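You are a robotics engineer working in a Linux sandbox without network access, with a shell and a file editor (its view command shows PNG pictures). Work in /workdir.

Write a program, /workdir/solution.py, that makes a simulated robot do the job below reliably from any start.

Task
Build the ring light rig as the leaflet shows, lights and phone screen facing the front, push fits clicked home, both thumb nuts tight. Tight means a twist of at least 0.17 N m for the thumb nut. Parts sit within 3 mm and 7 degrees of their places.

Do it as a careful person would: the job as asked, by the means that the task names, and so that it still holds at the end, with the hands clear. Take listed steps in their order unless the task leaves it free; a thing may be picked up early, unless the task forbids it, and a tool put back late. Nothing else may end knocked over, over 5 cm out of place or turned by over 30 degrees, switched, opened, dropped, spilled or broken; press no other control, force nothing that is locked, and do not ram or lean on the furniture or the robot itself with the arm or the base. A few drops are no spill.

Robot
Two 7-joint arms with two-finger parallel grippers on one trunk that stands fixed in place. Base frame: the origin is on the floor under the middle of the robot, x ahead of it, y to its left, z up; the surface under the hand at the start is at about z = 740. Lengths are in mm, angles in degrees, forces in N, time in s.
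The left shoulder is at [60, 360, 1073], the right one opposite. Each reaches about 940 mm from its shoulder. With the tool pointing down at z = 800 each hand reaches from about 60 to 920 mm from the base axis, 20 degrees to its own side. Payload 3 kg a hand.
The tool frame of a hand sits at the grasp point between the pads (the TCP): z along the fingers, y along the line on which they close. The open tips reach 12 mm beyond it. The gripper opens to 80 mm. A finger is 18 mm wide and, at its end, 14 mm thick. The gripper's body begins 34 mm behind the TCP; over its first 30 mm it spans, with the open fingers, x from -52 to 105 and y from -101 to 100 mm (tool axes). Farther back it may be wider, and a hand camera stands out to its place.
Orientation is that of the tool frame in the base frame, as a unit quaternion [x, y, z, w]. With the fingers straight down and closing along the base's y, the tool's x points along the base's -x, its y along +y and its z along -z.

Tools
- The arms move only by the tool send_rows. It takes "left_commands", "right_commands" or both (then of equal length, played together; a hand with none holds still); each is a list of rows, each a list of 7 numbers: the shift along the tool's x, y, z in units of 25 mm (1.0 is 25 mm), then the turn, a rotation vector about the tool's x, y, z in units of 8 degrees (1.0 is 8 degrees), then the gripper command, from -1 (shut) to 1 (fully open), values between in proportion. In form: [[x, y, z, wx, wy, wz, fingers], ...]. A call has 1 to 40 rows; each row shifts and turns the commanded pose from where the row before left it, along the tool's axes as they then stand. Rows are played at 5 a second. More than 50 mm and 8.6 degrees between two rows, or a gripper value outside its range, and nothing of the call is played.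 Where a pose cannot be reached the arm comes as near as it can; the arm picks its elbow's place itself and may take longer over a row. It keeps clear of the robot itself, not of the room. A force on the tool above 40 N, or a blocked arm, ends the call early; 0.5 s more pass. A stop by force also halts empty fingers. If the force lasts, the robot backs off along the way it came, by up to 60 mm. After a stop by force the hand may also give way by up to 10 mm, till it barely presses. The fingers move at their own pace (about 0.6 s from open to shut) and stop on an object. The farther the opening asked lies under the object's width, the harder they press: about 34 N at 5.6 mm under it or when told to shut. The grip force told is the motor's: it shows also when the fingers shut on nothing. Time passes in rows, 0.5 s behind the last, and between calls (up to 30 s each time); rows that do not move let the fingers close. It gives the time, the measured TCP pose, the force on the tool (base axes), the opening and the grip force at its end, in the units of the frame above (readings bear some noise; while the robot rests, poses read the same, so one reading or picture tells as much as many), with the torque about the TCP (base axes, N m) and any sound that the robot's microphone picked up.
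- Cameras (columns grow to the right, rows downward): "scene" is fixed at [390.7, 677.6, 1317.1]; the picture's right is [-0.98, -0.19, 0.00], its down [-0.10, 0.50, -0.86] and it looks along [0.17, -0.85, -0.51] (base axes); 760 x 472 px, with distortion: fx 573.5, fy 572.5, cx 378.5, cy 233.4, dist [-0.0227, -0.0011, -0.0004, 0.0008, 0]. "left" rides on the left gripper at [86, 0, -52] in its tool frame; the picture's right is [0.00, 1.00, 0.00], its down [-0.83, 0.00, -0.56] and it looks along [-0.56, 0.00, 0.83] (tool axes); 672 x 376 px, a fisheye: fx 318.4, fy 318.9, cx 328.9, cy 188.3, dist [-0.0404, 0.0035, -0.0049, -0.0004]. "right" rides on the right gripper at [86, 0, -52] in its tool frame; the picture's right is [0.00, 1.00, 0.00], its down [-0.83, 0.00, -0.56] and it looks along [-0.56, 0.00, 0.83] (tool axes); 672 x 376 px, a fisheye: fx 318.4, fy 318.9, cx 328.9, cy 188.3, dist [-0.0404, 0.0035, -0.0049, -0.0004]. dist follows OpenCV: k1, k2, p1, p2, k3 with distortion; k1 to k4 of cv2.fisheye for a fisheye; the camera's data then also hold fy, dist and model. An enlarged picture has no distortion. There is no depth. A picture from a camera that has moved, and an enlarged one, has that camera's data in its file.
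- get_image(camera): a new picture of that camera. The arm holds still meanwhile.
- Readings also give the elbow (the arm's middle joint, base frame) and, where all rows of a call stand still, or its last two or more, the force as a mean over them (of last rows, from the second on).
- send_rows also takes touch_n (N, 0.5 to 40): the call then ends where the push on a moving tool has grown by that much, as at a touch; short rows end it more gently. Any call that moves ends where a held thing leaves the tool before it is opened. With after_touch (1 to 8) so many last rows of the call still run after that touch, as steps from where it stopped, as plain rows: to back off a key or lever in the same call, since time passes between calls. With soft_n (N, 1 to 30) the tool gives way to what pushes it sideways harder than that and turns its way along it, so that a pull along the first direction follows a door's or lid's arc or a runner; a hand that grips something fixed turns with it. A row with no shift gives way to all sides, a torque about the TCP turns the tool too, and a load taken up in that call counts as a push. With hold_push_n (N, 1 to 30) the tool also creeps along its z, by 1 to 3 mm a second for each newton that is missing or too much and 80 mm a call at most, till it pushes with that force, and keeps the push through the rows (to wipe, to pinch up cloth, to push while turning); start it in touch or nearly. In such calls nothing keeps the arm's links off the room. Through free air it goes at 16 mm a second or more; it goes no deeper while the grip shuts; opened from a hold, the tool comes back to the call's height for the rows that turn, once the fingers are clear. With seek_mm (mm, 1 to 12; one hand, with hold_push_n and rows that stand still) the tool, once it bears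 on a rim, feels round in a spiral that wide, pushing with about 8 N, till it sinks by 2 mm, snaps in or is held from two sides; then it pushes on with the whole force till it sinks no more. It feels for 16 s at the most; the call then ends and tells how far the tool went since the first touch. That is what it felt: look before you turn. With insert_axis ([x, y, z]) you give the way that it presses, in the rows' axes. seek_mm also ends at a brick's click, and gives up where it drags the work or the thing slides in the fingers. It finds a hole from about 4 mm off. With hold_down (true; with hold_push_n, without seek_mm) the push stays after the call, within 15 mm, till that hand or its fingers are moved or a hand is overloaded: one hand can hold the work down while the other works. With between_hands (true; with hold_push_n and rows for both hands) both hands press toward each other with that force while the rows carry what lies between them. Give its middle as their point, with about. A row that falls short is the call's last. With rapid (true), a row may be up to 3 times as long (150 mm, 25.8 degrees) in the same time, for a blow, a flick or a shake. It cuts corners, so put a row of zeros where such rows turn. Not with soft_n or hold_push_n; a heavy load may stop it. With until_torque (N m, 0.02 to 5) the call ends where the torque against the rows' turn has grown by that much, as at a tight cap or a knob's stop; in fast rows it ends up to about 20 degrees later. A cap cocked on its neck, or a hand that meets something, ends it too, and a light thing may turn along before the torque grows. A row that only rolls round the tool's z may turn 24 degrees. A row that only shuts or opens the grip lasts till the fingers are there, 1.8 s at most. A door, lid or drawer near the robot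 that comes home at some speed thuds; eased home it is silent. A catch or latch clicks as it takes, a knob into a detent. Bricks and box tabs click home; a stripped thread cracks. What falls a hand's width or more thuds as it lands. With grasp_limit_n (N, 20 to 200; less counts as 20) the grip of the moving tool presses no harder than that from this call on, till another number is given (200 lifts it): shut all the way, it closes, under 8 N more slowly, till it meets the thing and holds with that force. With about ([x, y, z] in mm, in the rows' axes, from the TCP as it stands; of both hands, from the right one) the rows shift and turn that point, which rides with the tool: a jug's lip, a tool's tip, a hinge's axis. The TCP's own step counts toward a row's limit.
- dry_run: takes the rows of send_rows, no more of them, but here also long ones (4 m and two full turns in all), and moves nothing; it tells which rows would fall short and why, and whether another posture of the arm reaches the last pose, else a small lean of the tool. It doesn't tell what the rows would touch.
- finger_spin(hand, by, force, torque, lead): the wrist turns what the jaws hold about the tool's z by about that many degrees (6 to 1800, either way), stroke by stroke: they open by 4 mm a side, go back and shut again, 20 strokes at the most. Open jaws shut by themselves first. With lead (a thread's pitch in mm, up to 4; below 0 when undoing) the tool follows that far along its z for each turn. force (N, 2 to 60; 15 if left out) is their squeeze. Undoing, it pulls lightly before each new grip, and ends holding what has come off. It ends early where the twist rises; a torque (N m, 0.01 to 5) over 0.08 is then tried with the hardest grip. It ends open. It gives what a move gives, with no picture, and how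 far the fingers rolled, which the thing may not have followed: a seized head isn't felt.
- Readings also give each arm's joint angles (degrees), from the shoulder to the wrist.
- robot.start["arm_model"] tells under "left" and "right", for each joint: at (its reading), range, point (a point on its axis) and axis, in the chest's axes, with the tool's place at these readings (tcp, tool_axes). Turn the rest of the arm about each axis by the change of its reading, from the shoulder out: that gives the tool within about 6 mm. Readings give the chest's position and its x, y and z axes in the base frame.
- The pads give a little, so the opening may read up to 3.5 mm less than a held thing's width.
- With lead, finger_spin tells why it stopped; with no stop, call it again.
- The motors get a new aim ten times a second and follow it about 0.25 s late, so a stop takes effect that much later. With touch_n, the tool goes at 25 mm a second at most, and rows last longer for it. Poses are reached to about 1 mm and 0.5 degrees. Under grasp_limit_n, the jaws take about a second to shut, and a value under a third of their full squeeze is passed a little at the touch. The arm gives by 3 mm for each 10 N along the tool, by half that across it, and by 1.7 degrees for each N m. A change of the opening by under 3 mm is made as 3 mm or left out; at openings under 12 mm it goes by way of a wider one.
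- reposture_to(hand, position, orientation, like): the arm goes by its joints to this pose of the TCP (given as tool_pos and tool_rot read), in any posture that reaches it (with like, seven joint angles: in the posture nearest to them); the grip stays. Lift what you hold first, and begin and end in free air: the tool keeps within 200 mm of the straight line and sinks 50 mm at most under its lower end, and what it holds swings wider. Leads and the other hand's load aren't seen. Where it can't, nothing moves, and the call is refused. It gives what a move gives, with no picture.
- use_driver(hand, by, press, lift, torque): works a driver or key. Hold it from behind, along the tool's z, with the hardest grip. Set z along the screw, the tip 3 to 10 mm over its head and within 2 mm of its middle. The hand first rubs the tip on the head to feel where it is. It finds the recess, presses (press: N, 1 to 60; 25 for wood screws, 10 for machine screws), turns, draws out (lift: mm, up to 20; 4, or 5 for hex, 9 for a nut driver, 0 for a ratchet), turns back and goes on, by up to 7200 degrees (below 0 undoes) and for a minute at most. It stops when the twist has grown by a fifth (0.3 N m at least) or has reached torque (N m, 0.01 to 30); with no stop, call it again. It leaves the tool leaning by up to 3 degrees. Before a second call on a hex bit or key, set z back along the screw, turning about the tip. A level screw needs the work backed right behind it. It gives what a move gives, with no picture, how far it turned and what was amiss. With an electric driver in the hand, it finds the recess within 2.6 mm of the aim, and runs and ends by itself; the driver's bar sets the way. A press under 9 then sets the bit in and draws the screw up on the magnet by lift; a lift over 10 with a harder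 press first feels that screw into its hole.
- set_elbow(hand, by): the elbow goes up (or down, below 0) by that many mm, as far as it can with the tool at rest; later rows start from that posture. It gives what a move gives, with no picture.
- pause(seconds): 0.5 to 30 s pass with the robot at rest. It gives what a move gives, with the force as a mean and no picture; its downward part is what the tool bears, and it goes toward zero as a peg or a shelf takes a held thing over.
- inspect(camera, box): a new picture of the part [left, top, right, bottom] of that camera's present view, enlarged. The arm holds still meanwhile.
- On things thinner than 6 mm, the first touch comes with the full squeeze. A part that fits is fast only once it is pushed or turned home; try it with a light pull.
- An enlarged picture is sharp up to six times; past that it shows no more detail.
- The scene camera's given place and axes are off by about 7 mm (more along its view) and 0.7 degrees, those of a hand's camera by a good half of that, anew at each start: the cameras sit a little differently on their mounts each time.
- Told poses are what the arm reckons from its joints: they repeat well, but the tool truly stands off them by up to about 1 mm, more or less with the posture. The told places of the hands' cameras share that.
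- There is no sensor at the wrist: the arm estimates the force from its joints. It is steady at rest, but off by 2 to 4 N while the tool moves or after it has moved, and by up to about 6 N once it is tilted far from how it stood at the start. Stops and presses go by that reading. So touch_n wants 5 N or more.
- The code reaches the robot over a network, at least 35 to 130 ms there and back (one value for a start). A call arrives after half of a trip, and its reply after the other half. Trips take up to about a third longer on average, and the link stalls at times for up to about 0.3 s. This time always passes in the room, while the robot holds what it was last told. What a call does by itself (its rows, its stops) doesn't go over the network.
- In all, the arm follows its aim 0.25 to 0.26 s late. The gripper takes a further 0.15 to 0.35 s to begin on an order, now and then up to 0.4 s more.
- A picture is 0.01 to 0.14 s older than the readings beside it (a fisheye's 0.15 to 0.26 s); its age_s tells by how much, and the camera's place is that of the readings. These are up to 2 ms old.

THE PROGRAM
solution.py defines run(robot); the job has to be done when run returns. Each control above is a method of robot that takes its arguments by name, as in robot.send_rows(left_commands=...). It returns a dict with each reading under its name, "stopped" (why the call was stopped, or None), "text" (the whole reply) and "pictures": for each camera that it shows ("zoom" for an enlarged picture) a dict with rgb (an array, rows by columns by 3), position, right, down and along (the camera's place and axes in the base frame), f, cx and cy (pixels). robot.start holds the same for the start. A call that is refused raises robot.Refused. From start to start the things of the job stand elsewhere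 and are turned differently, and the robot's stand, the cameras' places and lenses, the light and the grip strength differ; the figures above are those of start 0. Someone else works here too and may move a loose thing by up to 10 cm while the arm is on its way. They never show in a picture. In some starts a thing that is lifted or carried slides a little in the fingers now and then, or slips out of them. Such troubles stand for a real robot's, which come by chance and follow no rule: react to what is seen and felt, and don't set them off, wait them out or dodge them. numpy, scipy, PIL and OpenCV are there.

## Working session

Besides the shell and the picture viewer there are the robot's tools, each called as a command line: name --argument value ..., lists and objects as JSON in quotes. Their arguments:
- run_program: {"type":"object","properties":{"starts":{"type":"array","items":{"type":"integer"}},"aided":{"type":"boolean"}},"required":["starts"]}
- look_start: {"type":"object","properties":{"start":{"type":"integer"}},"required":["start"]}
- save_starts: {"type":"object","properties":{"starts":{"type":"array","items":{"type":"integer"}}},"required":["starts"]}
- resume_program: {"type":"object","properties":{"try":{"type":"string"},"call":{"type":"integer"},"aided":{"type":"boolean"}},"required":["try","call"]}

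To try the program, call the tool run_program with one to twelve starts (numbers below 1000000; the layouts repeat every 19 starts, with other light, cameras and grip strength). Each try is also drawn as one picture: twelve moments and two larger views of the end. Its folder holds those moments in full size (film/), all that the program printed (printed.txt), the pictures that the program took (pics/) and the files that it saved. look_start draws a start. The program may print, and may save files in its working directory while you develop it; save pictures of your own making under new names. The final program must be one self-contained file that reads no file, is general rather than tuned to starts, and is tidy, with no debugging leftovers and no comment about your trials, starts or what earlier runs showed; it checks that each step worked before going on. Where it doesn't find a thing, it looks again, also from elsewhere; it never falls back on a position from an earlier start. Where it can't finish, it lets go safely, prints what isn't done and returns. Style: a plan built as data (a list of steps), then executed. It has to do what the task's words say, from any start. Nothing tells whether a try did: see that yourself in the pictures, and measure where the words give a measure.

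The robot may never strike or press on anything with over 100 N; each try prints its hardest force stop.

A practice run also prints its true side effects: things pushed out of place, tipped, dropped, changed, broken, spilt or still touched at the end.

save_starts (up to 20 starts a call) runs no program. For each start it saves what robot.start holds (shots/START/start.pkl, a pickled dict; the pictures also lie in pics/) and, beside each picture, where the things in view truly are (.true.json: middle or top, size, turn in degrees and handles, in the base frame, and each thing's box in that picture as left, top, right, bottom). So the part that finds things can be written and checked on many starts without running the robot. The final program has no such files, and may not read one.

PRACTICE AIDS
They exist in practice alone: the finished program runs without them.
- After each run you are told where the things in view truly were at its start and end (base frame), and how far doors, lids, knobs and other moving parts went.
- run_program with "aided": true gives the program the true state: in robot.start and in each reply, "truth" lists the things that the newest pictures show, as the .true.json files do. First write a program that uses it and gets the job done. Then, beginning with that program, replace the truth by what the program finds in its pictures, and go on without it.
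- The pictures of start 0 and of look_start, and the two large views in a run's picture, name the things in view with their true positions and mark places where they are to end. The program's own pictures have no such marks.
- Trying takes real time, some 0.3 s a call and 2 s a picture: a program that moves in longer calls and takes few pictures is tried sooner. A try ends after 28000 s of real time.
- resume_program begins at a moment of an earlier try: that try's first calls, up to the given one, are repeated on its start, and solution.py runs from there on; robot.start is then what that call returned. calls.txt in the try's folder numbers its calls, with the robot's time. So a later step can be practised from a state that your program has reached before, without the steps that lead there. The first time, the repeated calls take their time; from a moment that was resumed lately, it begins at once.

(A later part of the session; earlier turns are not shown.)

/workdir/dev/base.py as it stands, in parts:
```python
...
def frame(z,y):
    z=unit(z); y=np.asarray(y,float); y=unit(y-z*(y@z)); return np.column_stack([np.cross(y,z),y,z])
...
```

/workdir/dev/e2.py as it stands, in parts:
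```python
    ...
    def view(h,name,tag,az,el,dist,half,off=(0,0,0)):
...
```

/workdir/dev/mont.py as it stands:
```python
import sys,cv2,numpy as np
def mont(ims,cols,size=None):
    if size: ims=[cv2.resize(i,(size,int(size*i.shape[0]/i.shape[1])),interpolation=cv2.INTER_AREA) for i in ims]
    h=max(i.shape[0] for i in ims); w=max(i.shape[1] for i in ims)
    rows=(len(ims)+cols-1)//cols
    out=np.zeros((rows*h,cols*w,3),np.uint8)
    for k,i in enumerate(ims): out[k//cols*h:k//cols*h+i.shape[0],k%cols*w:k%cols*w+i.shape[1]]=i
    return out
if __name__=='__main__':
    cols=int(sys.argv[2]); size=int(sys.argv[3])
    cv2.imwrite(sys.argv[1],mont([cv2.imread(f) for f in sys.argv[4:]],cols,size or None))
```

View /workdir/dev/m1.png

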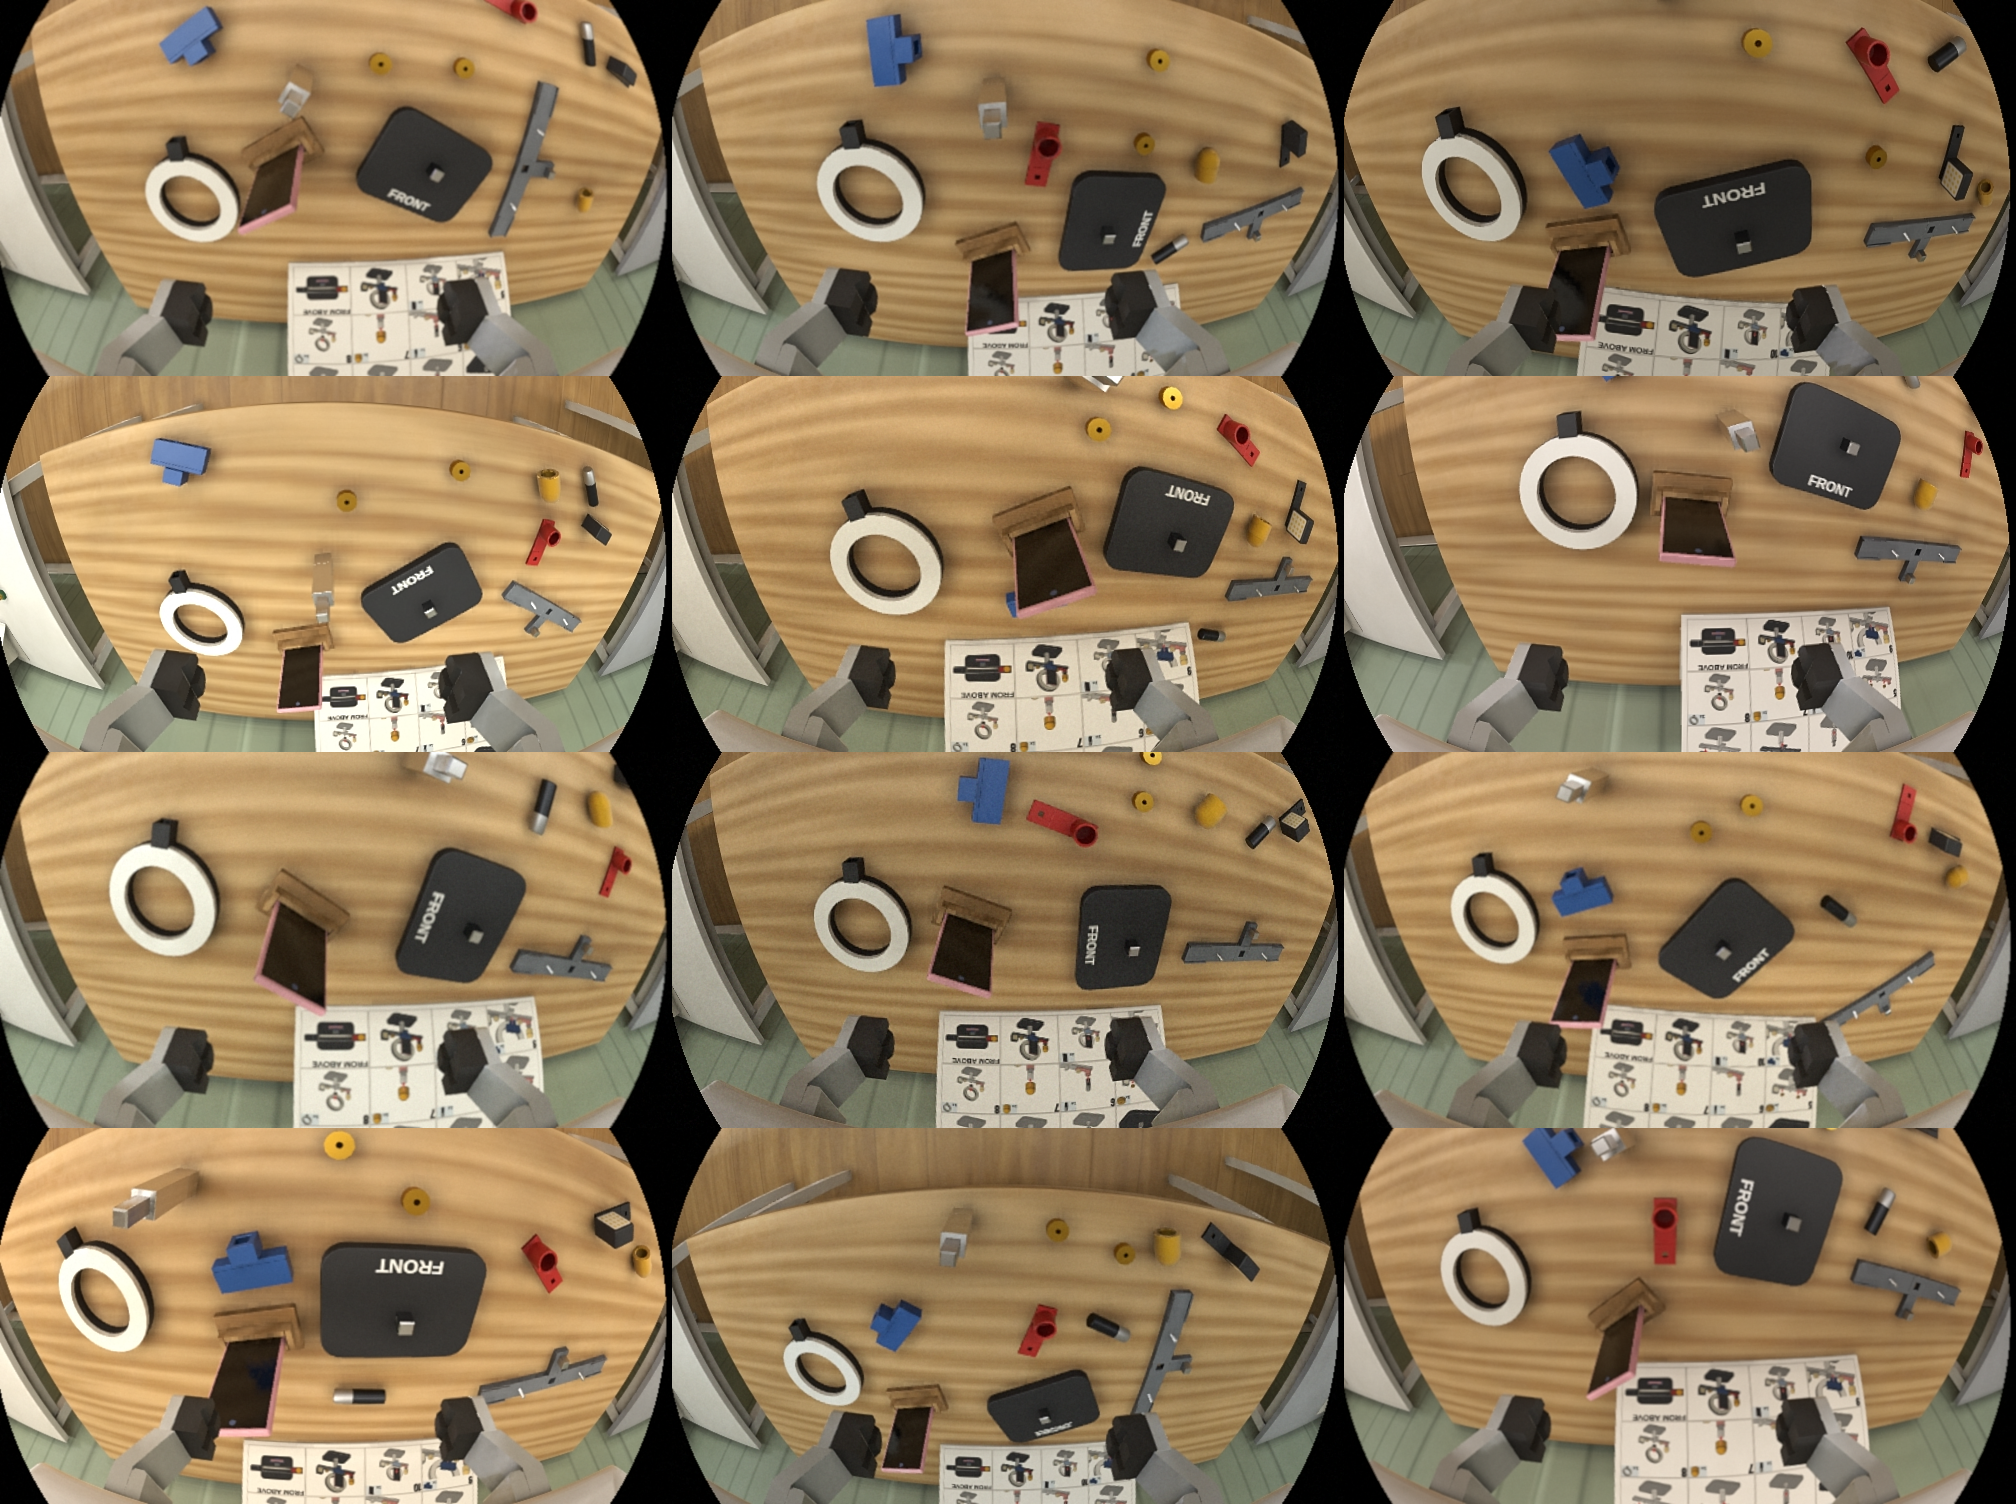

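View /workdir/dev/m2.png

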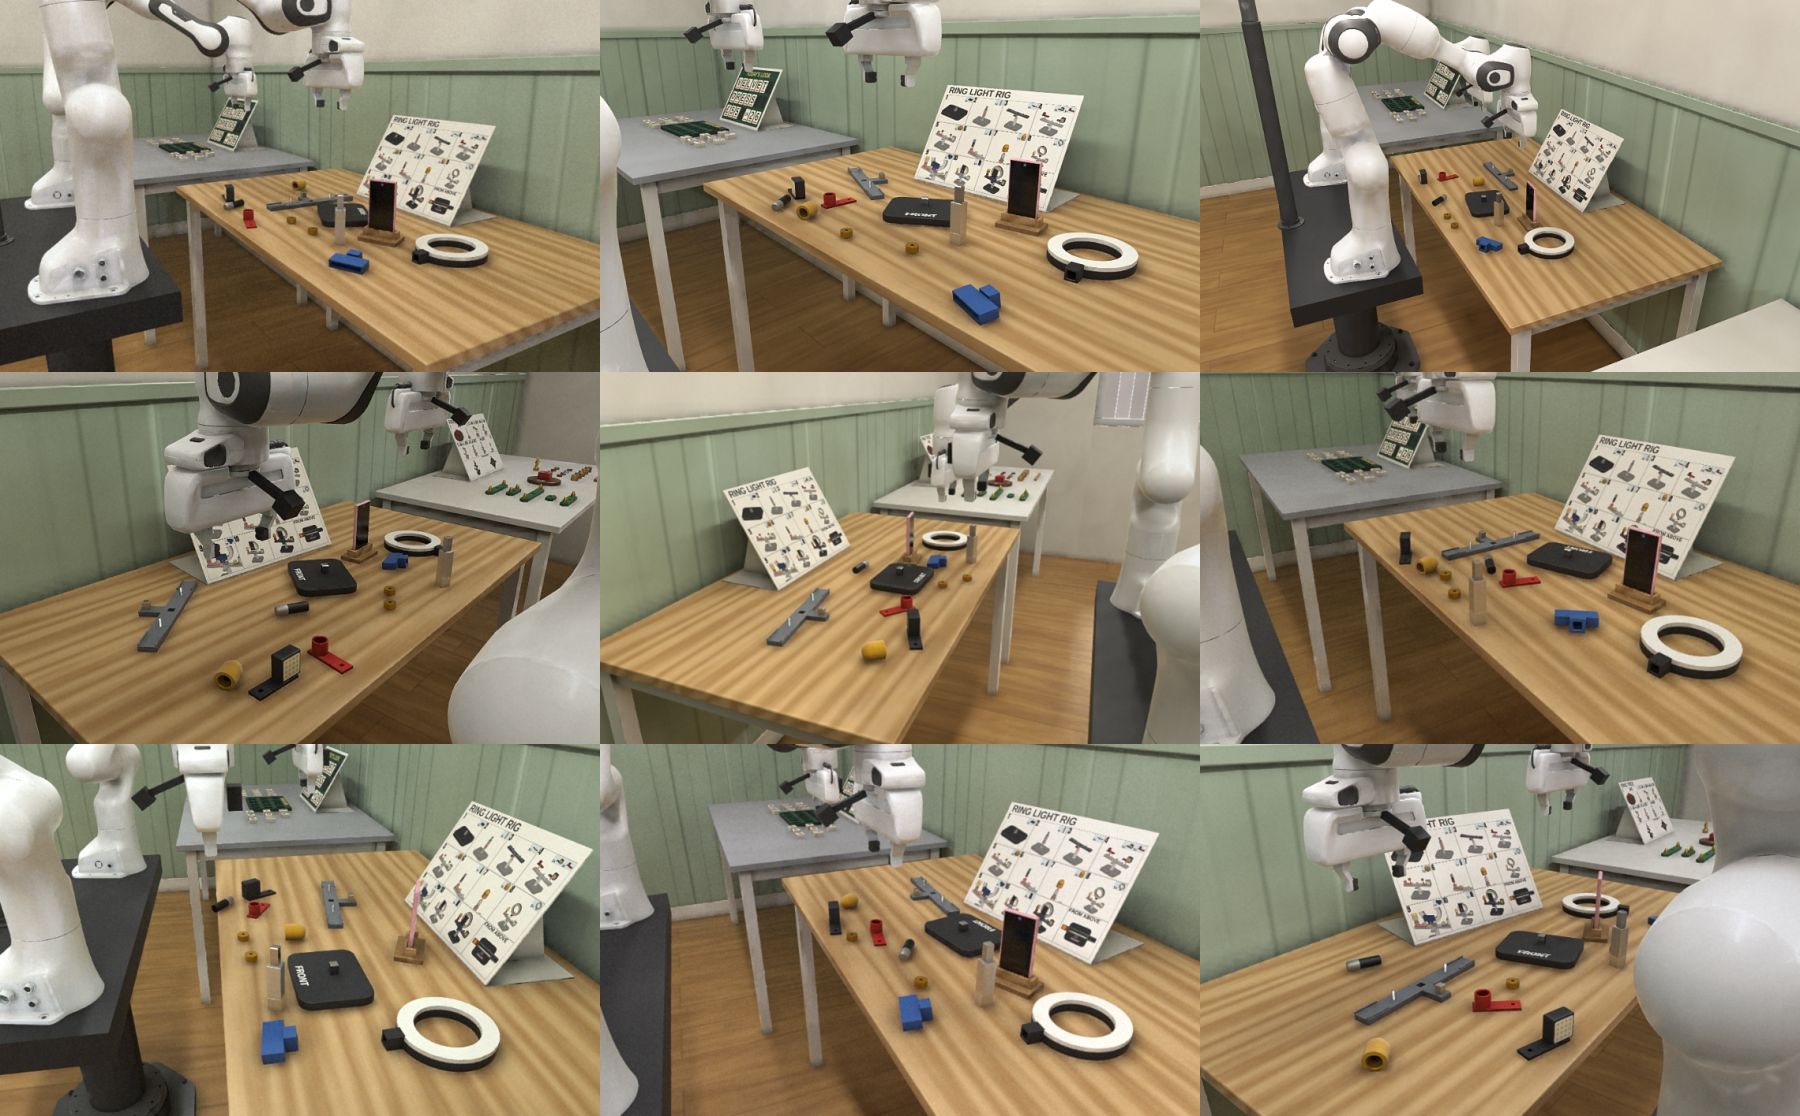

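```bash
cd /workdir; cat > dev/tri.py <<'EOF'
import pickle, numpy as np
def load(f):
    return pickle.load(open(f,'rb'))['pic']
def ray(p,u,v):
    d=p['along']+p['right']*(u-p['cx'])/p['f']+p['down']*(v-p['cy'])/p['f']
    return p['position'],d/np.linalg.norm(d)
def onz(p,u,v,z):
    o,d=ray(p,u,v); return o+d*(z-o[2])/d[2]
def tri(rs):
    A=sum(np.eye(3)-np.outer(d,d) for o,d in rs); b=sum((np.eye(3)-np.outer(d,d))@o for o,d in rs)
    x=np.linalg.solve(A,b); return x,[round(float(np.linalg.norm(np.cross(x-o,d))),2) for o,d in rs]
def loc(P,c,yaw):
    a=np.radians(yaw); R=np.array([[np.cos(a),-np.sin(a),0],[np.sin(a),np.cos(a),0],[0,0,1]]); return (R.T@(P-np.array(c))).round(1)
EOF
cat > dev/t1.py <<'EOF'
from tri import *
R='../runs/004_start0/'
def L(n): return [load(R+n+'_'+t+'.pkl') for t in 'abc']
def T(ps,pts,c,yaw,name,oy=0,sc=1):
    rs=[ray(p,q[0]*sc-672*i,q[1]*sc-oy) for i,(p,q) in enumerate(zip(ps,pts)) if q]
    x,e=tri(rs); print(name,loc(x,c,yaw),e)
ps=L('thumb_nut'); print([p['f'] for p in ps]); T(ps,[(340,1036),(996,1027),(1678,1045)],[513,-171,740],0,'nut top',672)
ps=L('weighted_base'); c=[657,-228,740]
T(ps,[(306,355),(1003,337),(1667,381)],c,176,'peg top')
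T(ps,[(459,253),(1128,377),(1683,178)],c,176,'T corner?')
for u,v in [(284,369),(328,371),(285,333),(329,335)]: print(loc(onz(ps[0],u,v,782),c,176))
ps=L('square_column'); c=[486,-412,740]
T(ps,[(314,331),(951,357),(1760,405)],c,-116,'shoulder')
T(ps,[(416,371),None,(1691,341)],c,-116,'shoulder')
T(ps,[(320,187),(962,187),None],c,-116,'line')
T(ps,[(325,143),(965,135),None],c,-116,'foot')
T(ps,[(326,462),(971,492),None],c,-116,'peg')
ps=L('phone_cradle'); c=[638,-390,740]
for n,p in [('sock1',[(361,893),(1173,1016),(1529,978)]),('sock2',[(190,948),(1052,912),None]),('sock3',[(354,791),(1175,897),(1521,875)]),('top',[(608,1066),None,(1892,820)]),('top2',[(185,1185),(702,968),(1813,1180)]),('line',[(570,947),(1158,1137),(1704,818)]),('line2',[(115,1084),(809,881),(1666,1185)])]:
    try: T(ps,p,c,110,n,672)
    except Exception as e: print(e)
sc=2016/1932
ps=L('cross_bar'); c=[736,108,740]
for n,p in [('hole',[(328,269),(1013,287),(1578,298)]),('stud',[(198,297),(944,205),(1545,396)]),('stud2',[(464,274),(1068,381),(1621,205)]),('peg',[(337,363),(936,342),(1664,340)])]:
    T(ps,p,c,96,n,0,sc)
ps=L('microphone_holder'); c=[618,104,740]
for n,p in [('hole',[(424,1019),(906,996),(1803,889)]),('cup',[(277,861),(1103,886),(1484,994)])]:
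    T(ps,p,c,28,n,672,sc)
ps=L('fill_light'); c=[469,69,740]
for n,p in [('hole',[(499,1573),None,(1756,1417)]),('c',[(586,1532),None,(1758,1308)]),('panel',[(348,1583),None,(1562,1637)]),('panel',[(119,1524),None,(1431,1746)])]:
    T(ps,p,c,-107,n,1344,sc)
EOF
cd dev; python3 t1.py
```

```text
[2506.8, 2506.8, 2506.8]
nut top [-0.7 -0.5  9.5] [0.4, 0.75, 0.38]
peg top [ 1.1 11.  34.1] [0.42, 0.5, 0.19]
T corner? [ 32.5 -51.2   3.8] [4.74, 3.97, 3.82]
[-0.7 18.9 42. ]
[-0.4  2.6 42. ]
[15.4 19.  42. ]
[15.6  3.3 42. ]
shoulder [-0.2 13.1 64.2] [13.6, 3.16, 11.45]
shoulder [-10.9 -12.7  83.2] [0.18, 0.18]
line [  1.5   7.4 -11.7] [8.45, 8.45]
foot [  0.3   7.3 -42.9] [8.58, 8.58]
peg [  0.5   5.2 105.9] [4.17, 4.17]
sock1 [13.2 26.2 24. ] [0.62, 0.85, 0.4]
sock2 [-14.9  26.4  24.3] [0.37, 0.37]
sock3 [13.4 30.1 -4.1] [0.28, 0.57, 0.31]
top [ 39.9 -27.2  11.7] [0.05, 0.05]
top2 [-41.1 -28.   11.4] [0.44, 0.56, 0.14]
line [39.7  1.2 15.6] [0.24, 0.7, 0.49]
line2 [-41.1   0.5  15.4] [0.69, 0.69, 0.19]
hole [ 3.9 26.4  0.5] [1.65, 5.12, 5.63]
stud [-68.7  25.5  16.4] [0.73, 4.52, 4.39]
stud2 [77.  26.  18.1] [2.13, 6.05, 5.76]
peg [  4.3 -27.1  19. ] [1.17, 5.58, 5.15]
hole [32.   4.5 -3.8] [1.28, 4.21, 4.73]
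cup [-26.3   3.8  22. ] [1.34, 4.46, 4.94]
hole [-39.2  -0.8  -3.1] [2.98, 2.98]
c [-54.3 -15.8  -5.2] [2.34, 2.34]
panel [  1.5 -14.3  39.7] [2.75, 2.75]
panel [ 42.7 -13.6  37.9] [2.64, 2.64]
```

```bash
mkdir -p /workdir/src; cd /workdir; cat > src/10_geometry.py <<'EOF'
# ---------------------------------------------------------------------------------------------
# Geometry: poses are 4 x 4 matrices, lengths are in mm, angles in degrees
# ---------------------------------------------------------------------------------------------

X, Y, Z = np.eye(3)


def unit(v):
    v = np.asarray(v, float)
    return v / np.maximum(np.linalg.norm(v, axis=-1, keepdims=True), 1e-12)


def pose(position=(0, 0, 0), rotation=np.eye(3)):
    T = np.eye(4)
    T[:3, :3], T[:3, 3] = rotation, position
    return T


def shift(x=0.0, y=0.0, z=0.0):
    return pose((x, y, z))


def turn(axis, degrees=1.0):
    return pose(rotation=cv2.Rodrigues(np.radians(degrees) * np.asarray(axis, float))[0])


def inverse(T):
    return pose(-T[:3, :3].T @ T[:3, 3], T[:3, :3].T)


def apply(T, points):
    return np.asarray(points) @ T[:3, :3].T + T[:3, 3]


def axes(z, y):
    """The rotation with this z axis whose y axis is nearest to y."""
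    z = unit(z)
    y = unit(y - z * np.dot(y, z))
    return np.column_stack([np.cross(y, z), y, z])


def from_twist(v):
    """The pose of a shift (mm) and a rotation vector (degrees)."""
    return pose(v[:3], turn(v[3:])[:3, :3])


def to_twist(T):
    return np.r_[T[:3, 3], Rotation.from_matrix(T[:3, :3]).as_rotvec(degrees=True)]


def apart(A, B):
    """The distance and the angle between two poses."""
    v = to_twist(inverse(A) @ B)
    return np.linalg.norm(v[:3]), np.linalg.norm(v[3:])


def angle_between(a, b):
    return np.degrees(np.arccos(np.clip(np.dot(unit(a), unit(b)), -1, 1)))


def align(a, b):
    """The least turn that takes direction a to direction b."""
    axis = np.cross(unit(a), unit(b))
    if np.linalg.norm(axis) < 1e-9:
        axis = np.cross(a, X if abs(unit(a)[0]) < 0.9 else Y)
    return turn(unit(axis), angle_between(a, b))


class Solid:
    """A convex body, lofted through rings that have equally many points."""

    def __init__(self, rings, colour, crease=35):
        rings = np.asarray(rings, float)
        levels, n = rings.shape[:2]
        self.points, self.colour = rings.reshape(-1, 3), colour
        index = lambda i, j: i * n + j % n
        self.faces = [[index(i, j), index(i, j + 1), index(i + 1, j + 1), index(i + 1, j)]
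                      for i in range(levels - 1) for j in range(n)]
        self.faces += [list(range(n)), list(range((levels - 1) * n, levels * n))]
        middle, planes = self.points.mean(0), []
        for face in self.faces:
            corners = self.points[face]
            normal = unit(np.cross(corners, np.roll(corners, -1, 0)).sum(0))
            normal *= np.sign(normal @ (corners.mean(0) - middle))
            planes.append(np.r_[normal, -(self.points @ normal).max()])
        self.planes = np.array(planes)
        cap = len(self.faces) - 2
        self.edges = [(index(i, j), index(i, j + 1), index(i - 1, j) if i else cap,
                       index(i, j) if i < levels - 1 else cap + 1) for i in range(levels) for j in range(n)]
        self.edges += [(index(i, j), index(i + 1, j), index(i, j - 1), index(i, j))
                       for i in range(levels - 1) for j in range(n)]
        self.crease = np.cos(np.radians(crease))


def outline(half_x, half_y, radius=0.0, steps=1):
    """A rectangle about the origin, its corners rounded."""
    points = []
    for k, (sx, sy) in enumerate([(1, 1), (-1, 1), (-1, -1), (1, -1)]):
        for a in np.radians(90 * k + np.linspace(0, 90, steps + 1)) if radius else [0]:
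            points.append([sx * (half_x - radius) + radius * np.cos(a), sy * (half_y - radius) + radius * np.sin(a)])
    return np.array(points)


def circle(radius, n=32):
    a = np.radians(360 / n * np.arange(n))
    return radius * np.column_stack([np.cos(a), np.sin(a)])


def level(points, z, x=0.0, y=0.0):
    return np.column_stack([points + (x, y), np.full(len(points), float(z))])


def box(xs, ys, zs, colour, bevel=0.0):
    x, y, half_x, half_y = np.mean(xs), np.mean(ys), np.ptp(xs) / 2, np.ptp(ys) / 2
    if not bevel:
        return Solid([level(outline(half_x, half_y), z, x, y) for z in zs], colour)
    rim, side = outline(half_x - bevel, half_y - bevel, 0.1), outline(half_x, half_y, bevel)
    rings = [(rim, zs[0]), (side, zs[0] + bevel), (side, zs[1] - bevel), (rim, zs[1])]
    return Solid([level(ring, z, x, y) for ring, z in rings], colour, crease=70)


def peg(half, zs, chamfer, colour, x=0.0, y=0.0):
    rings = [(half, zs[0]), (half, zs[1] - chamfer), (half - chamfer, zs[1])]
    return Solid([level(outline(h, h), z, x, y) for h, z in rings], colour)


def lathe(profile, colour, x=0.0, y=0.0, n=32, crease=35):
    return Solid([level(circle(r, n), z, x, y) for r, z in profile], colour, crease)


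def upright(points, y):
    """Points of the x-z plane at this y."""
    return np.column_stack([points[:, 0], np.full(len(points), float(y)), points[:, 1]])


class Shape:
    """A rigid thing: convex solids, and marks (closed lines on its faces, with the face's normal)."""

    def __init__(self, solids, marks=(), step=2.0, layout=None):
        self.solids = solids
        self.points = np.vstack([s.points for s in solids])
        self.middle = (self.points.min(0) + self.points.max(0)) / 2
        self.radius = np.linalg.norm(self.points - self.middle, axis=1).max()
        self.planes = np.vstack([s.planes for s in solids])
        self.first = np.cumsum([0] + [len(s.planes) for s in solids])[:-1]
        lines = [(s.points[i], s.points[j], s.planes[a, :3], s.planes[b, :3], s.planes[a, :3] @ s.planes[b, :3] < s.crease, k)
                 for k, s in enumerate(solids) for i, j, a, b in s.edges]
        lines += [(p, q, normal, normal, True, -1) for loop, normal in marks for p, q in zip(loop, np.roll(loop, -1, 0))]
        start, end, normal_a, normal_b, sharp, owner = (np.array(column) for column in zip(*lines))
        length = np.linalg.norm(end - start, axis=1)
        if layout is None:
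            count = np.where(length < 0.15 * step, 0, np.ceil(length / step)).astype(int)
            line = np.repeat(np.arange(len(count)), count)
            along = np.concatenate([(np.arange(c) + 0.5) / max(c, 1) for c in count])
            at = start[line] + along[:, None] * (end - start)[line]
            keep = owner[line] < 0
            keep[~keep] = self._exposed(at[~keep], normal_a[line][~keep], normal_b[line][~keep], owner[line][~keep])
            layout = line[keep], along[keep], (length / np.maximum(count, 1))[line[keep]] / step
        self.layout = line, along, self.share = layout
        self.edge = start[line] + along[:, None] * (end - start)[line]
        self.tangent, self.sharp = unit(end - start)[line], sharp[line]
        self.normal_a, self.normal_b = normal_a[line], normal_b[line]
        self._cover(step * 2)

    def _exposed(self, at, normal_a, normal_b, owner):
        """Edge points that do not lie on a joint between two solids of one colour."""
        colours = np.array([s.colour for s in self.solids])
        alike = colours[owner][:, None] == colours
        inward_a = unit(normal_a * np.sum(normal_a * normal_b, 1, keepdims=True) - normal_b)
        inward_b = unit(normal_b * np.sum(normal_a * normal_b, 1, keepdims=True) - normal_a)
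        covered_a = self.depths(at + 0.05 * normal_a + 0.2 * inward_a) < 0
        covered_b = self.depths(at + 0.05 * normal_b + 0.2 * inward_b) < 0
        later = owner[:, None] < np.arange(len(colours))
        return ~((covered_a | covered_b) & (alike | later)).any(1) & ~(covered_a.any(1) & covered_b.any(1))

    def _cover(self, step):
        """Spreads points evenly over the outer surface."""
        skin, normals, colours, count = [], [], [], 0.0
        for solid in self.solids:
            for face, plane in zip(solid.faces, solid.planes):
                a = solid.points[face].mean(0)
                for b, c in zip(solid.points[face], np.roll(solid.points[face], -1, 0)):
                    new = count + np.linalg.norm(np.cross(b - a, c - a)) / 2 / step ** 2
                    for k in range(int(count), int(new)):
                        u, v = k * 0.754877666 % 1, k * 0.569840291 % 1
                        u, v = (u, v) if u + v < 1 else (1 - u, 1 - v)
                        skin.append(a + u * (b - a) + v * (c - a))
                        normals.append(plane[:3])
                        colours.append(solid.colour)
                    count = new
        skin, normals = np.array(skin), np.array(normals)
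        outer = self.distance(skin + 0.2 * normals) > 0
        self.skin, self.skin_normal, self.skin_colour = skin[outer], normals[outer], np.array(colours)[outer]

    def depths(self, points):
        return np.maximum.reduceat(points @ self.planes[:, :3].T + self.planes[:, 3], self.first, axis=1)

    def distance(self, points):
        """A lower bound of the points' distance from the shape; negative inside."""
        return self.depths(points).min(1)

    def hides(self, points, eye, margin=0.0):
        """Whether the shape stands between each point and the eye."""
        near = points @ self.planes[:, :3].T + self.planes[:, 3] - margin
        slope = self.planes[:, :3] @ eye + self.planes[:, 3] - margin - near
        slope[np.abs(slope) < 1e-9] = 1e-9
        cut = -near / slope
        enter = np.maximum.reduceat(np.where(slope < 0, cut, 0), self.first, axis=1)
        leave = np.minimum.reduceat(np.where(slope > 0, cut, 1), self.first, axis=1)
        return (np.maximum(enter, 0) < np.minimum(leave, 1)).any(1)


EOF
cat > src/30_views.py <<'EOF'
# ---------------------------------------------------------------------------------------------
# Pictures, and fitting shapes to their edges
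# ---------------------------------------------------------------------------------------------

class View:
    """One picture with its camera. `told` is the camera's pose as the robot gives it."""

    def __init__(self, picture, correction=np.eye(4)):
        self.rgb = np.ascontiguousarray(picture["rgb"])
        self.told = pose(picture["position"], axes(picture["along"], np.asarray(picture["down"], float)))
        self.camera = self.told @ correction
        self.focal = np.array([picture["f"], picture.get("fy", picture["f"])], float)
        self.centre = np.array([picture["cx"], picture["cy"]], float)
        self.fisheye = picture.get("model") == "fisheye"
        self.lens = np.asarray(picture.get("dist", ()), float)
        self.size = np.array(self.rgb.shape[1::-1])
        self.image = cv2.GaussianBlur(self.rgb.astype(np.float32), (0, 0), 0.8)
        self.blockers = []

    @property
    def eye(self):
        return self.camera[:3, 3]

    def bend(self, angle):
        return angle * (1 + sum(k * angle ** (2 * i + 2) for i, k in enumerate(self.lens)))

    def pixels(self, local):
        """Where points given in the camera's frame fall."""
        if self.fisheye:
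            off = np.maximum(np.linalg.norm(local[..., :2], axis=-1, keepdims=True), 1e-9)
            flat = local[..., :2] / off * self.bend(np.minimum(np.arctan2(off, local[..., 2:]), 1.45))
        else:
            flat = local[..., :2] / np.maximum(local[..., 2:], 1e-3)
            if len(self.lens):
                r2 = np.minimum(np.sum(flat ** 2, axis=-1, keepdims=True), 2)
                flat = flat * (1 + self.lens[0] * r2 + self.lens[1] * r2 ** 2)
        return flat * self.focal + self.centre

    def project(self, points):
        return self.pixels(apply(inverse(self.camera), points))

    def rays(self, pixels):
        flat = (np.asarray(pixels, float) - self.centre) / self.focal
        off = np.maximum(np.linalg.norm(flat, axis=-1, keepdims=True), 1e-9)
        if self.fisheye:
            grid = np.linspace(0, 1.3, 200)
            angle = np.interp(off, self.bend(grid), grid)
        else:
            angle = np.arctan(off / (1 + (self.lens[0] * off ** 2 if len(self.lens) else 0)))
        return np.concatenate([flat / off * np.sin(angle), np.cos(angle)], axis=-1) @ self.camera[:3, :3].T

    def on_level(self, pixels, z):
        """Where the rays through these pixels meet a level plane."""
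        rays = self.rays(pixels)
        return self.eye + rays * (z - self.eye[2]) / np.minimum(rays[..., 2:], -0.02)

    def covers(self, pixels, margin=3):
        inside = np.all((pixels >= margin) & (pixels <= self.size - 1 - margin), axis=-1)
        if self.fisheye:
            inside &= np.linalg.norm((pixels - self.centre) / self.focal, axis=-1) < 1.0
        return inside

    def unblocked(self, points, others=()):
        """Which points are hidden neither by the grippers nor by the other placed shapes."""
        free = np.ones(len(points), bool)
        for shape, T, margin in [*self.blockers, *others]:
            way = unit(points - self.eye)
            to_middle = apply(T, shape.middle) - self.eye
            near = free & (np.linalg.norm(np.cross(way, to_middle), axis=1) < shape.radius + margin)
            if near.any():
                back = inverse(T)
                lifted = points[near] - way[near] * (3 * margin + 0.5)
                free[near] = ~shape.hides(apply(back, lifted), apply(back, self.eye), margin)
        return free

    def visible_edges(self, shape, T, others=()):
        """The indices of the shape's edge points that this picture should show."""
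        eye = apply(inverse(T), self.eye)
        way = unit(eye - shape.edge)
        front_a, front_b = np.sum(way * shape.normal_a, 1), np.sum(way * shape.normal_b, 1)
        shown = np.where(shape.sharp, np.maximum(front_a, front_b) > 0.12, False) | (front_a * front_b < 0)
        shown &= np.abs(np.sum(way * shape.tangent, 1)) < 0.97
        index = np.flatnonzero(shown)
        index = index[self.covers(self.project(apply(T, shape.edge[index])))]
        index = index[~shape.hides(shape.edge[index] + 0.15 * unit(shape.normal_a + shape.normal_b)[index], eye)]
        return index[self.unblocked(apply(T, shape.edge[index]), others)]


class Trace:
    """A shape's visible edge points in one view, with the picture's edges found across each of them."""

    def __init__(self, view, shape, T, reach, others=()):
        self.view = view
        self.index = index = view.visible_edges(shape, T, others)
        self.points, self.share = shape.edge[index], shape.share[index]
        if not len(index):
            return
        world = apply(T, self.points)
        self.pixels = view.project(world)
        along = unit(view.project(world + 0.1 * shape.tangent[index] @ T[:3, :3].T) - self.pixels)
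        self.across = along @ np.array([[0, 1], [-1, 0]])
        rays = view.rays(self.pixels), view.rays(self.pixels + self.across)
        self.mm = np.linalg.norm(rays[0] - rays[1], axis=1) * np.linalg.norm(world - view.eye, axis=1)
        half = int(np.clip(reach / np.median(self.mm), 4, 70)) + 2
        steps = np.arange(-half, half + 1)
        profile = 0
        for side in (-2, 0, 2) if np.median(self.mm) < 0.5 else (-1, 0, 1):
            at = (self.pixels + side * along)[:, None] + steps[:, None] * self.across[:, None]
            at = at.astype(np.float32)
            profile = profile + cv2.remap(view.image, at[..., 0], at[..., 1], cv2.INTER_LINEAR,
                                          borderMode=cv2.BORDER_REPLICATE) / 3
        slope = np.linalg.norm(profile[:, 2:] - profile[:, :-2], axis=2) / 2
        flanks = np.pad(slope, ((0, 0), (4, 4)), "edge")
        ridge = np.maximum(slope - 0.45 * (flanks[:, :-8] + flanks[:, 8:]), 0)[:, 1:-1]
        left, mid, right = slope[:, :-2], slope[:, 1:-1], slope[:, 2:]
        ridge[(mid < left) | (mid <= right)] = 0
        fraction = np.clip(0.5 * (left - right) / np.minimum(left - 2 * mid + right, -1e-6), -0.5, 0.5)
        best = np.argsort(-ridge, axis=1)[:, :4]
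        height = np.take_along_axis(ridge, best, 1)
        self.offset = steps[2:-2][best] + np.take_along_axis(fraction, best, 1)
        self.strength = height ** 2 / (height ** 2 + 2.0 ** 2) * (0.6 + 0.4 * height / (height + 10))

    def moved(self, local):
        """How far (mm) the edge points lie across their edges, given where they are in the camera's frame."""
        return np.sum((self.view.pixels(local) - self.pixels) * self.across, -1) * self.mm

    def match(self, moved, width):
        """For each point its gap to the picture's edges near it, and how well these support it."""
        gaps = moved[:, None] - self.offset * self.mm[:, None]
        weight = self.strength * np.exp(-0.5 * (gaps / np.maximum(width, 0.7 * self.mm)[:, None]) ** 2)
        total = weight.sum(1)
        return (weight * gaps).sum(1) / np.maximum(total, 1e-9), weight.max(1)


def descend(traces, locate, values, spread, widths):
    """Gauss-Newton on the edge gaps. locate(values, k) gives trace k's points in its camera's frame;
    each value is held to zero with the given spread."""
    gaps_of = lambda v: [trace.moved(locate(v, k)) for k, trace in enumerate(traces)]
    share = np.concatenate([trace.share for trace in traces])
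    start = np.concatenate(gaps_of(values))
    slopes = np.column_stack([(np.concatenate(gaps_of(values + 0.01 * e)) - start) / 0.01 for e in np.eye(len(values))])
    for width in widths:
        gap, support = map(np.concatenate, zip(*(t.match(m, width) for t, m in zip(traces, gaps_of(values)))))
        weight = share * support / (support + 0.15) / max(2 * width, 0.5) ** 2
        normal = slopes.T @ (slopes * weight[:, None]) + np.diag(spread ** -2.0)
        values = values - np.linalg.solve(normal, slopes.T @ (weight * gap) + values / spread ** 2)
    return values, normal


EOF
cat > dev/dims.py <<'EOF'
import numpy as np, cv2, pickle, sys, json, os
from scipy.spatial.transform import Rotation
exec(open('/workdir/src/10_geometry.py').read()); exec(open('/workdir/src/30_views.py').read())
D=dict(
 base=dict(hx=90,hy=70,r=25,h=18,bev=1.2,py=12,ph=8,top=42,ch=1.2),
 column=dict(h=12,sh=88,ph=7.5,top=124,ch=1.2,line=24),
 bar=dict(hx=145,hy=17,h=12,ah=12,ay=-67,py=-53,ph=7,top=31,ch=1.2,sx=73,sr=3,st=31,rx=95,ry=14.6,rh=16,hole=7.8),
 holder=dict(x0=-74,x1=14,hy=14,h=4,cx=-58,cr=14,top=32,ci=11.3,hole=3.4),
 fill=dict(x0=-14,x1=74,hy=14,h=4,bx0=35,bx1=81,by0=-12,by1=12,top=52,bz=4,bev=1.4,hole=3.4,px0=37,px1=79,pz0=7,pz1=49),
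 nut=dict(r=12.5,h=16,ri=3.1),
 mic=dict(r=11,ch=1.2,z1=47,z2=67,r2=7,top=71),
 foam=dict(r=18.5,z1=26,r1=18,z2=36,r2=10,top=46,ri=12.5),
 ring=dict(h=12,sh=32,cz=105,ro=78.5,ri=50,yb=12,ym=-4,yf=-10,wo=78.5,wi=50,hole=8.6),
 cradle=dict(h=14,sh=22,hx=39.5,hy=9,top=54,hole=8.2,line=27,sx=36.5,sy=6),
 phone=dict(hx=35,hy=4.5,top=142,bev=1.0,sx=33,sz0=3,sz1=139),
 rest=dict(hx=50,hy=30,h=12,bx=44,by=13,top=30),
)
def build(n,d,layout=None):
    g=type('g',(),d); marks=[]; step=2.0
    if n=='base':
        step=4
        S=[Solid([level(outline(g.hx,g.hy,g.r,4),0),level(outline(g.hx,g.hy,g.r,4),g.h-g.bev),level(outline(g.hx-g.bev,g.hy-g.bev,g.r-g.bev,4),g.h)],'black',crease=70),peg(g.ph,(g.h,g.top),g.ch,'steel',y=g.py)]
    if n=='column':
        S=[box((-g.h,g.h),(-g.h,g.h),(0,g.sh),'steel'),peg(g.ph,(g.sh,g.top),g.ch,'steel')]
    if n=='bar':
        step=3
        S=[box((-g.hx,g.hx),(-g.hy,g.hy),(0,g.h),'grey'),box((-g.ah,g.ah),(g.ay,-g.hy),(0,g.h),'grey'),peg(g.ph,(g.h,g.top),g.ch,'steel',y=g.py)]
        for s in(-1,1):
            S.append(lathe([(g.sr,g.h),(g.sr,g.st)],'steel',x=s*g.sx,n=12))
            for t in(-1,1): S.append(box((s*g.rx,s*g.hx),(t*g.ry,t*g.hy),(g.h,g.rh),'grey'))
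        marks=[(level(outline(g.hole,g.hole),g.h),Z)]
    if n=='holder':
        S=[box((g.x0,g.x1),(-g.hy,g.hy),(0,g.h),'red'),lathe([(g.cr,g.h),(g.cr,g.top)],'red',x=g.cx)]
        marks=[(level(outline(g.hole,g.hole),g.h),Z),(level(circle(g.ci),g.top,g.cx),Z)]
    if n=='fill':
        S=[box((g.x0,g.x1),(-g.hy,g.hy),(0,g.h),'black'),box((g.bx0,g.bx1),(g.by0,g.by1),(g.bz,g.top),'black',g.bev)]
        marks=[(level(outline(g.hole,g.hole),g.h),Z),(upright(np.array([[g.px0,g.pz0],[g.px1,g.pz0],[g.px1,g.pz1],[g.px0,g.pz1]]),g.by0-0.2),-Y)]
    if n=='nut':
        S=[lathe([(g.r,0),(g.r,g.h)],'yellow',n=12)]; marks=[(level(circle(g.ri,16),g.h),Z)]
    if n=='mic':
        S=[lathe([(g.r-g.ch,0),(g.r,g.ch),(g.r,g.z1)],'black',crease=60),lathe([(g.r,g.z1),(g.r,g.z2),(g.r2,g.top)],'grey',crease=70)]
    if n=='foam':
        S=[lathe([(g.r,0),(g.r,g.z1)],'yellow'),lathe([(g.r1,g.z1),(g.r1,g.z2),(g.r2,g.top)],'yellow',crease=70)]; marks=[(level(circle(g.ri),0),-Z)]
    if n=='ring':
        step=4
        S=[box((-g.h,g.h),(-g.h,g.h),(0,g.sh),'black')]; marks=[(level(outline(g.hole,g.hole),0),-Z)]
        c=circle(1,32)
        for k in range(32):
            for ro,ri,ys,col in[(g.ro,g.ri,(g.ym,g.yb),'black'),(g.wo,g.wi,(g.yf,g.ym),'white')]:
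                q=np.array([c[k-1]*ri,c[k-1]*ro,c[k]*ro,c[k]*ri])+(0,g.cz)
                S.append(Solid([upright(q,y) for y in ys],col))
    if n=='cradle':
        S=[box((-g.h,g.h),(-g.h,g.h),(0,g.sh),'blue'),box((-g.hx,g.hx),(-g.hy,g.hy),(g.sh,g.top),'blue')]
        marks=[(level(outline(g.hole,g.hole),0),-Z),(level(outline(g.sx,g.sy),g.top),Z)]
    if n=='phone':
        step=3
        S=[box((-g.hx,g.hx),(-g.hy,g.hy),(0,g.top),'pink',g.bev)]
        marks=[(upright(np.array([[-g.sx,g.sz0],[g.sx,g.sz0],[g.sx,g.sz1],[-g.sx,g.sz1]]),-g.hy-0.1),-Y)]
    if n=='rest':
        step=3
        S=[box((-g.hx,g.hx),(-g.hy,g.hy),(0,g.h),'wood'),box((-g.bx,g.bx),(-g.by,g.by),(g.h,g.top),'wood')]
    if layout is not None:
        c=Shape._cover; Shape._cover=lambda s,t:None
        sh=Shape(S,marks,step,layout); Shape._cover=c; return sh
    return Shape(S,marks,step)
NAMES={'weighted base':'base','cross bar':'bar','microphone holder':'holder','fill light':'fill','pink phone':'phone','square column':'column','thumb nut':'nut','microphone':'mic','foam windshield':'foam','ring light':'ring','phone cradle':'cradle','phone rest':'rest'}
def overlay(view,items,scale=1):
    im=cv2.resize(view.rgb[...,::-1],None,fx=scale,fy=scale,interpolation=cv2.INTER_CUBIC).copy()
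    for i,(sh,T) in enumerate(items):
        idx=view.visible_edges(sh,T,[(s,t,0) for j,(s,t) in enumerate(items) if j!=i])
        for u in view.project(apply(T,sh.edge[idx])):
            cv2.circle(im,tuple(((u+0.5)*scale*16-8).astype(int)),14,(0,255,0),-1,cv2.LINE_AA,4)
    return im
EOF
cat > dev/ba0.py <<'EOF'
from dims import *
from mont import mont
from scipy.optimize import least_squares
R='../runs/004_start0/'
truth={t['name']:t for t in json.load(open('../shots/0/pics/000_scene.true.json'))['things'][::-1]}
def T0(name):
    t=truth[name]; n=NAMES[name]; sh=build(n,D[n]); Rm=turn(Z,t['yaw'])
    if n=='ring': Rm=Rm@turn(X,-90)
    if n=='cradle': Rm=Rm@turn(X,98)
    if n=='mic': Rm=Rm@turn(Z,180)@turn(Y,90)
    if n=='foam': Rm=Rm@turn(Z,180)@turn(Y,88)
    return sh,pose(t['centre'])@Rm@pose(-sh.middle)
# rough camera offsets from hand-picked points
def L(n): return [pickle.load(open(R+n+'_'+t+'.pkl','rb'))['pic'] for t in 'abc']
sc=2016/1932
obs={'right':[('thumb_nut',[513,-171,756],[(340,364),(324,355),(334,373)]),('square_column',[486,-412,864],[(340,500),(336,522),(335,523)])],
 'left':[('microphone_holder',[618+30*.883,104+30*.469,744],[(424*sc,1019*sc-672),(906*sc-672,996*sc-672),(1803*sc-1344,889*sc-672)]),('cross_bar',[736-25*.9945,108-25*.1045,752],[(328*sc,269*sc),(1013*sc-672,287*sc),(1578*sc-1344,298*sc)])]}
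C={}
for h in obs:
    def res(v):
        return np.concatenate([View(p,from_twist(v)).project(np.array(P,float))-u for n,P,us in obs[h] for p,u in zip(L(n),us)]+[v[3:]*10])
    r=least_squares(res,np.zeros(6),diff_step=1e-3,x_scale=1); print(h,r.x.round(2),r.fun.round(1)); C[h]=from_twist(r.x)
ims=[]; P={}
for name in truth:
    n=NAMES[name]; h='left' if n in('bar','holder','fill') else 'right'
    sh,T=T0(name); P[n]=T
    v=View(L(name.replace(' ','_'))[2],C[h]); ims.append(overlay(v,[(sh,T)]))
cv2.imwrite('m1.png',mont(ims,4,500)); pickle.dump((C,P),open('ba0.pkl','wb'))
EOF
cd dev; time python3 ba0.py
```

```text
right [ 0.43  4.44 -3.21  0.03  0.06 -0.1 ] [-2.4  3.  -5.6 -0.3  6.8 -2.4  0.5  3.  -3.5 -0.7  5.9 -3.2  0.3  0.6
 -1. ]
left [-5.41  4.56 -1.96 -0.23 -0.02  0.08] [-0.9 -0.2 -1.4 -2.8  2.  -0.5  0.5  3.8 -1.7  4.1  1.5  2.2 -2.3 -0.2
  0.8]
real	0m2.466s
user	0m2.059s
sys	0m0.733s
```

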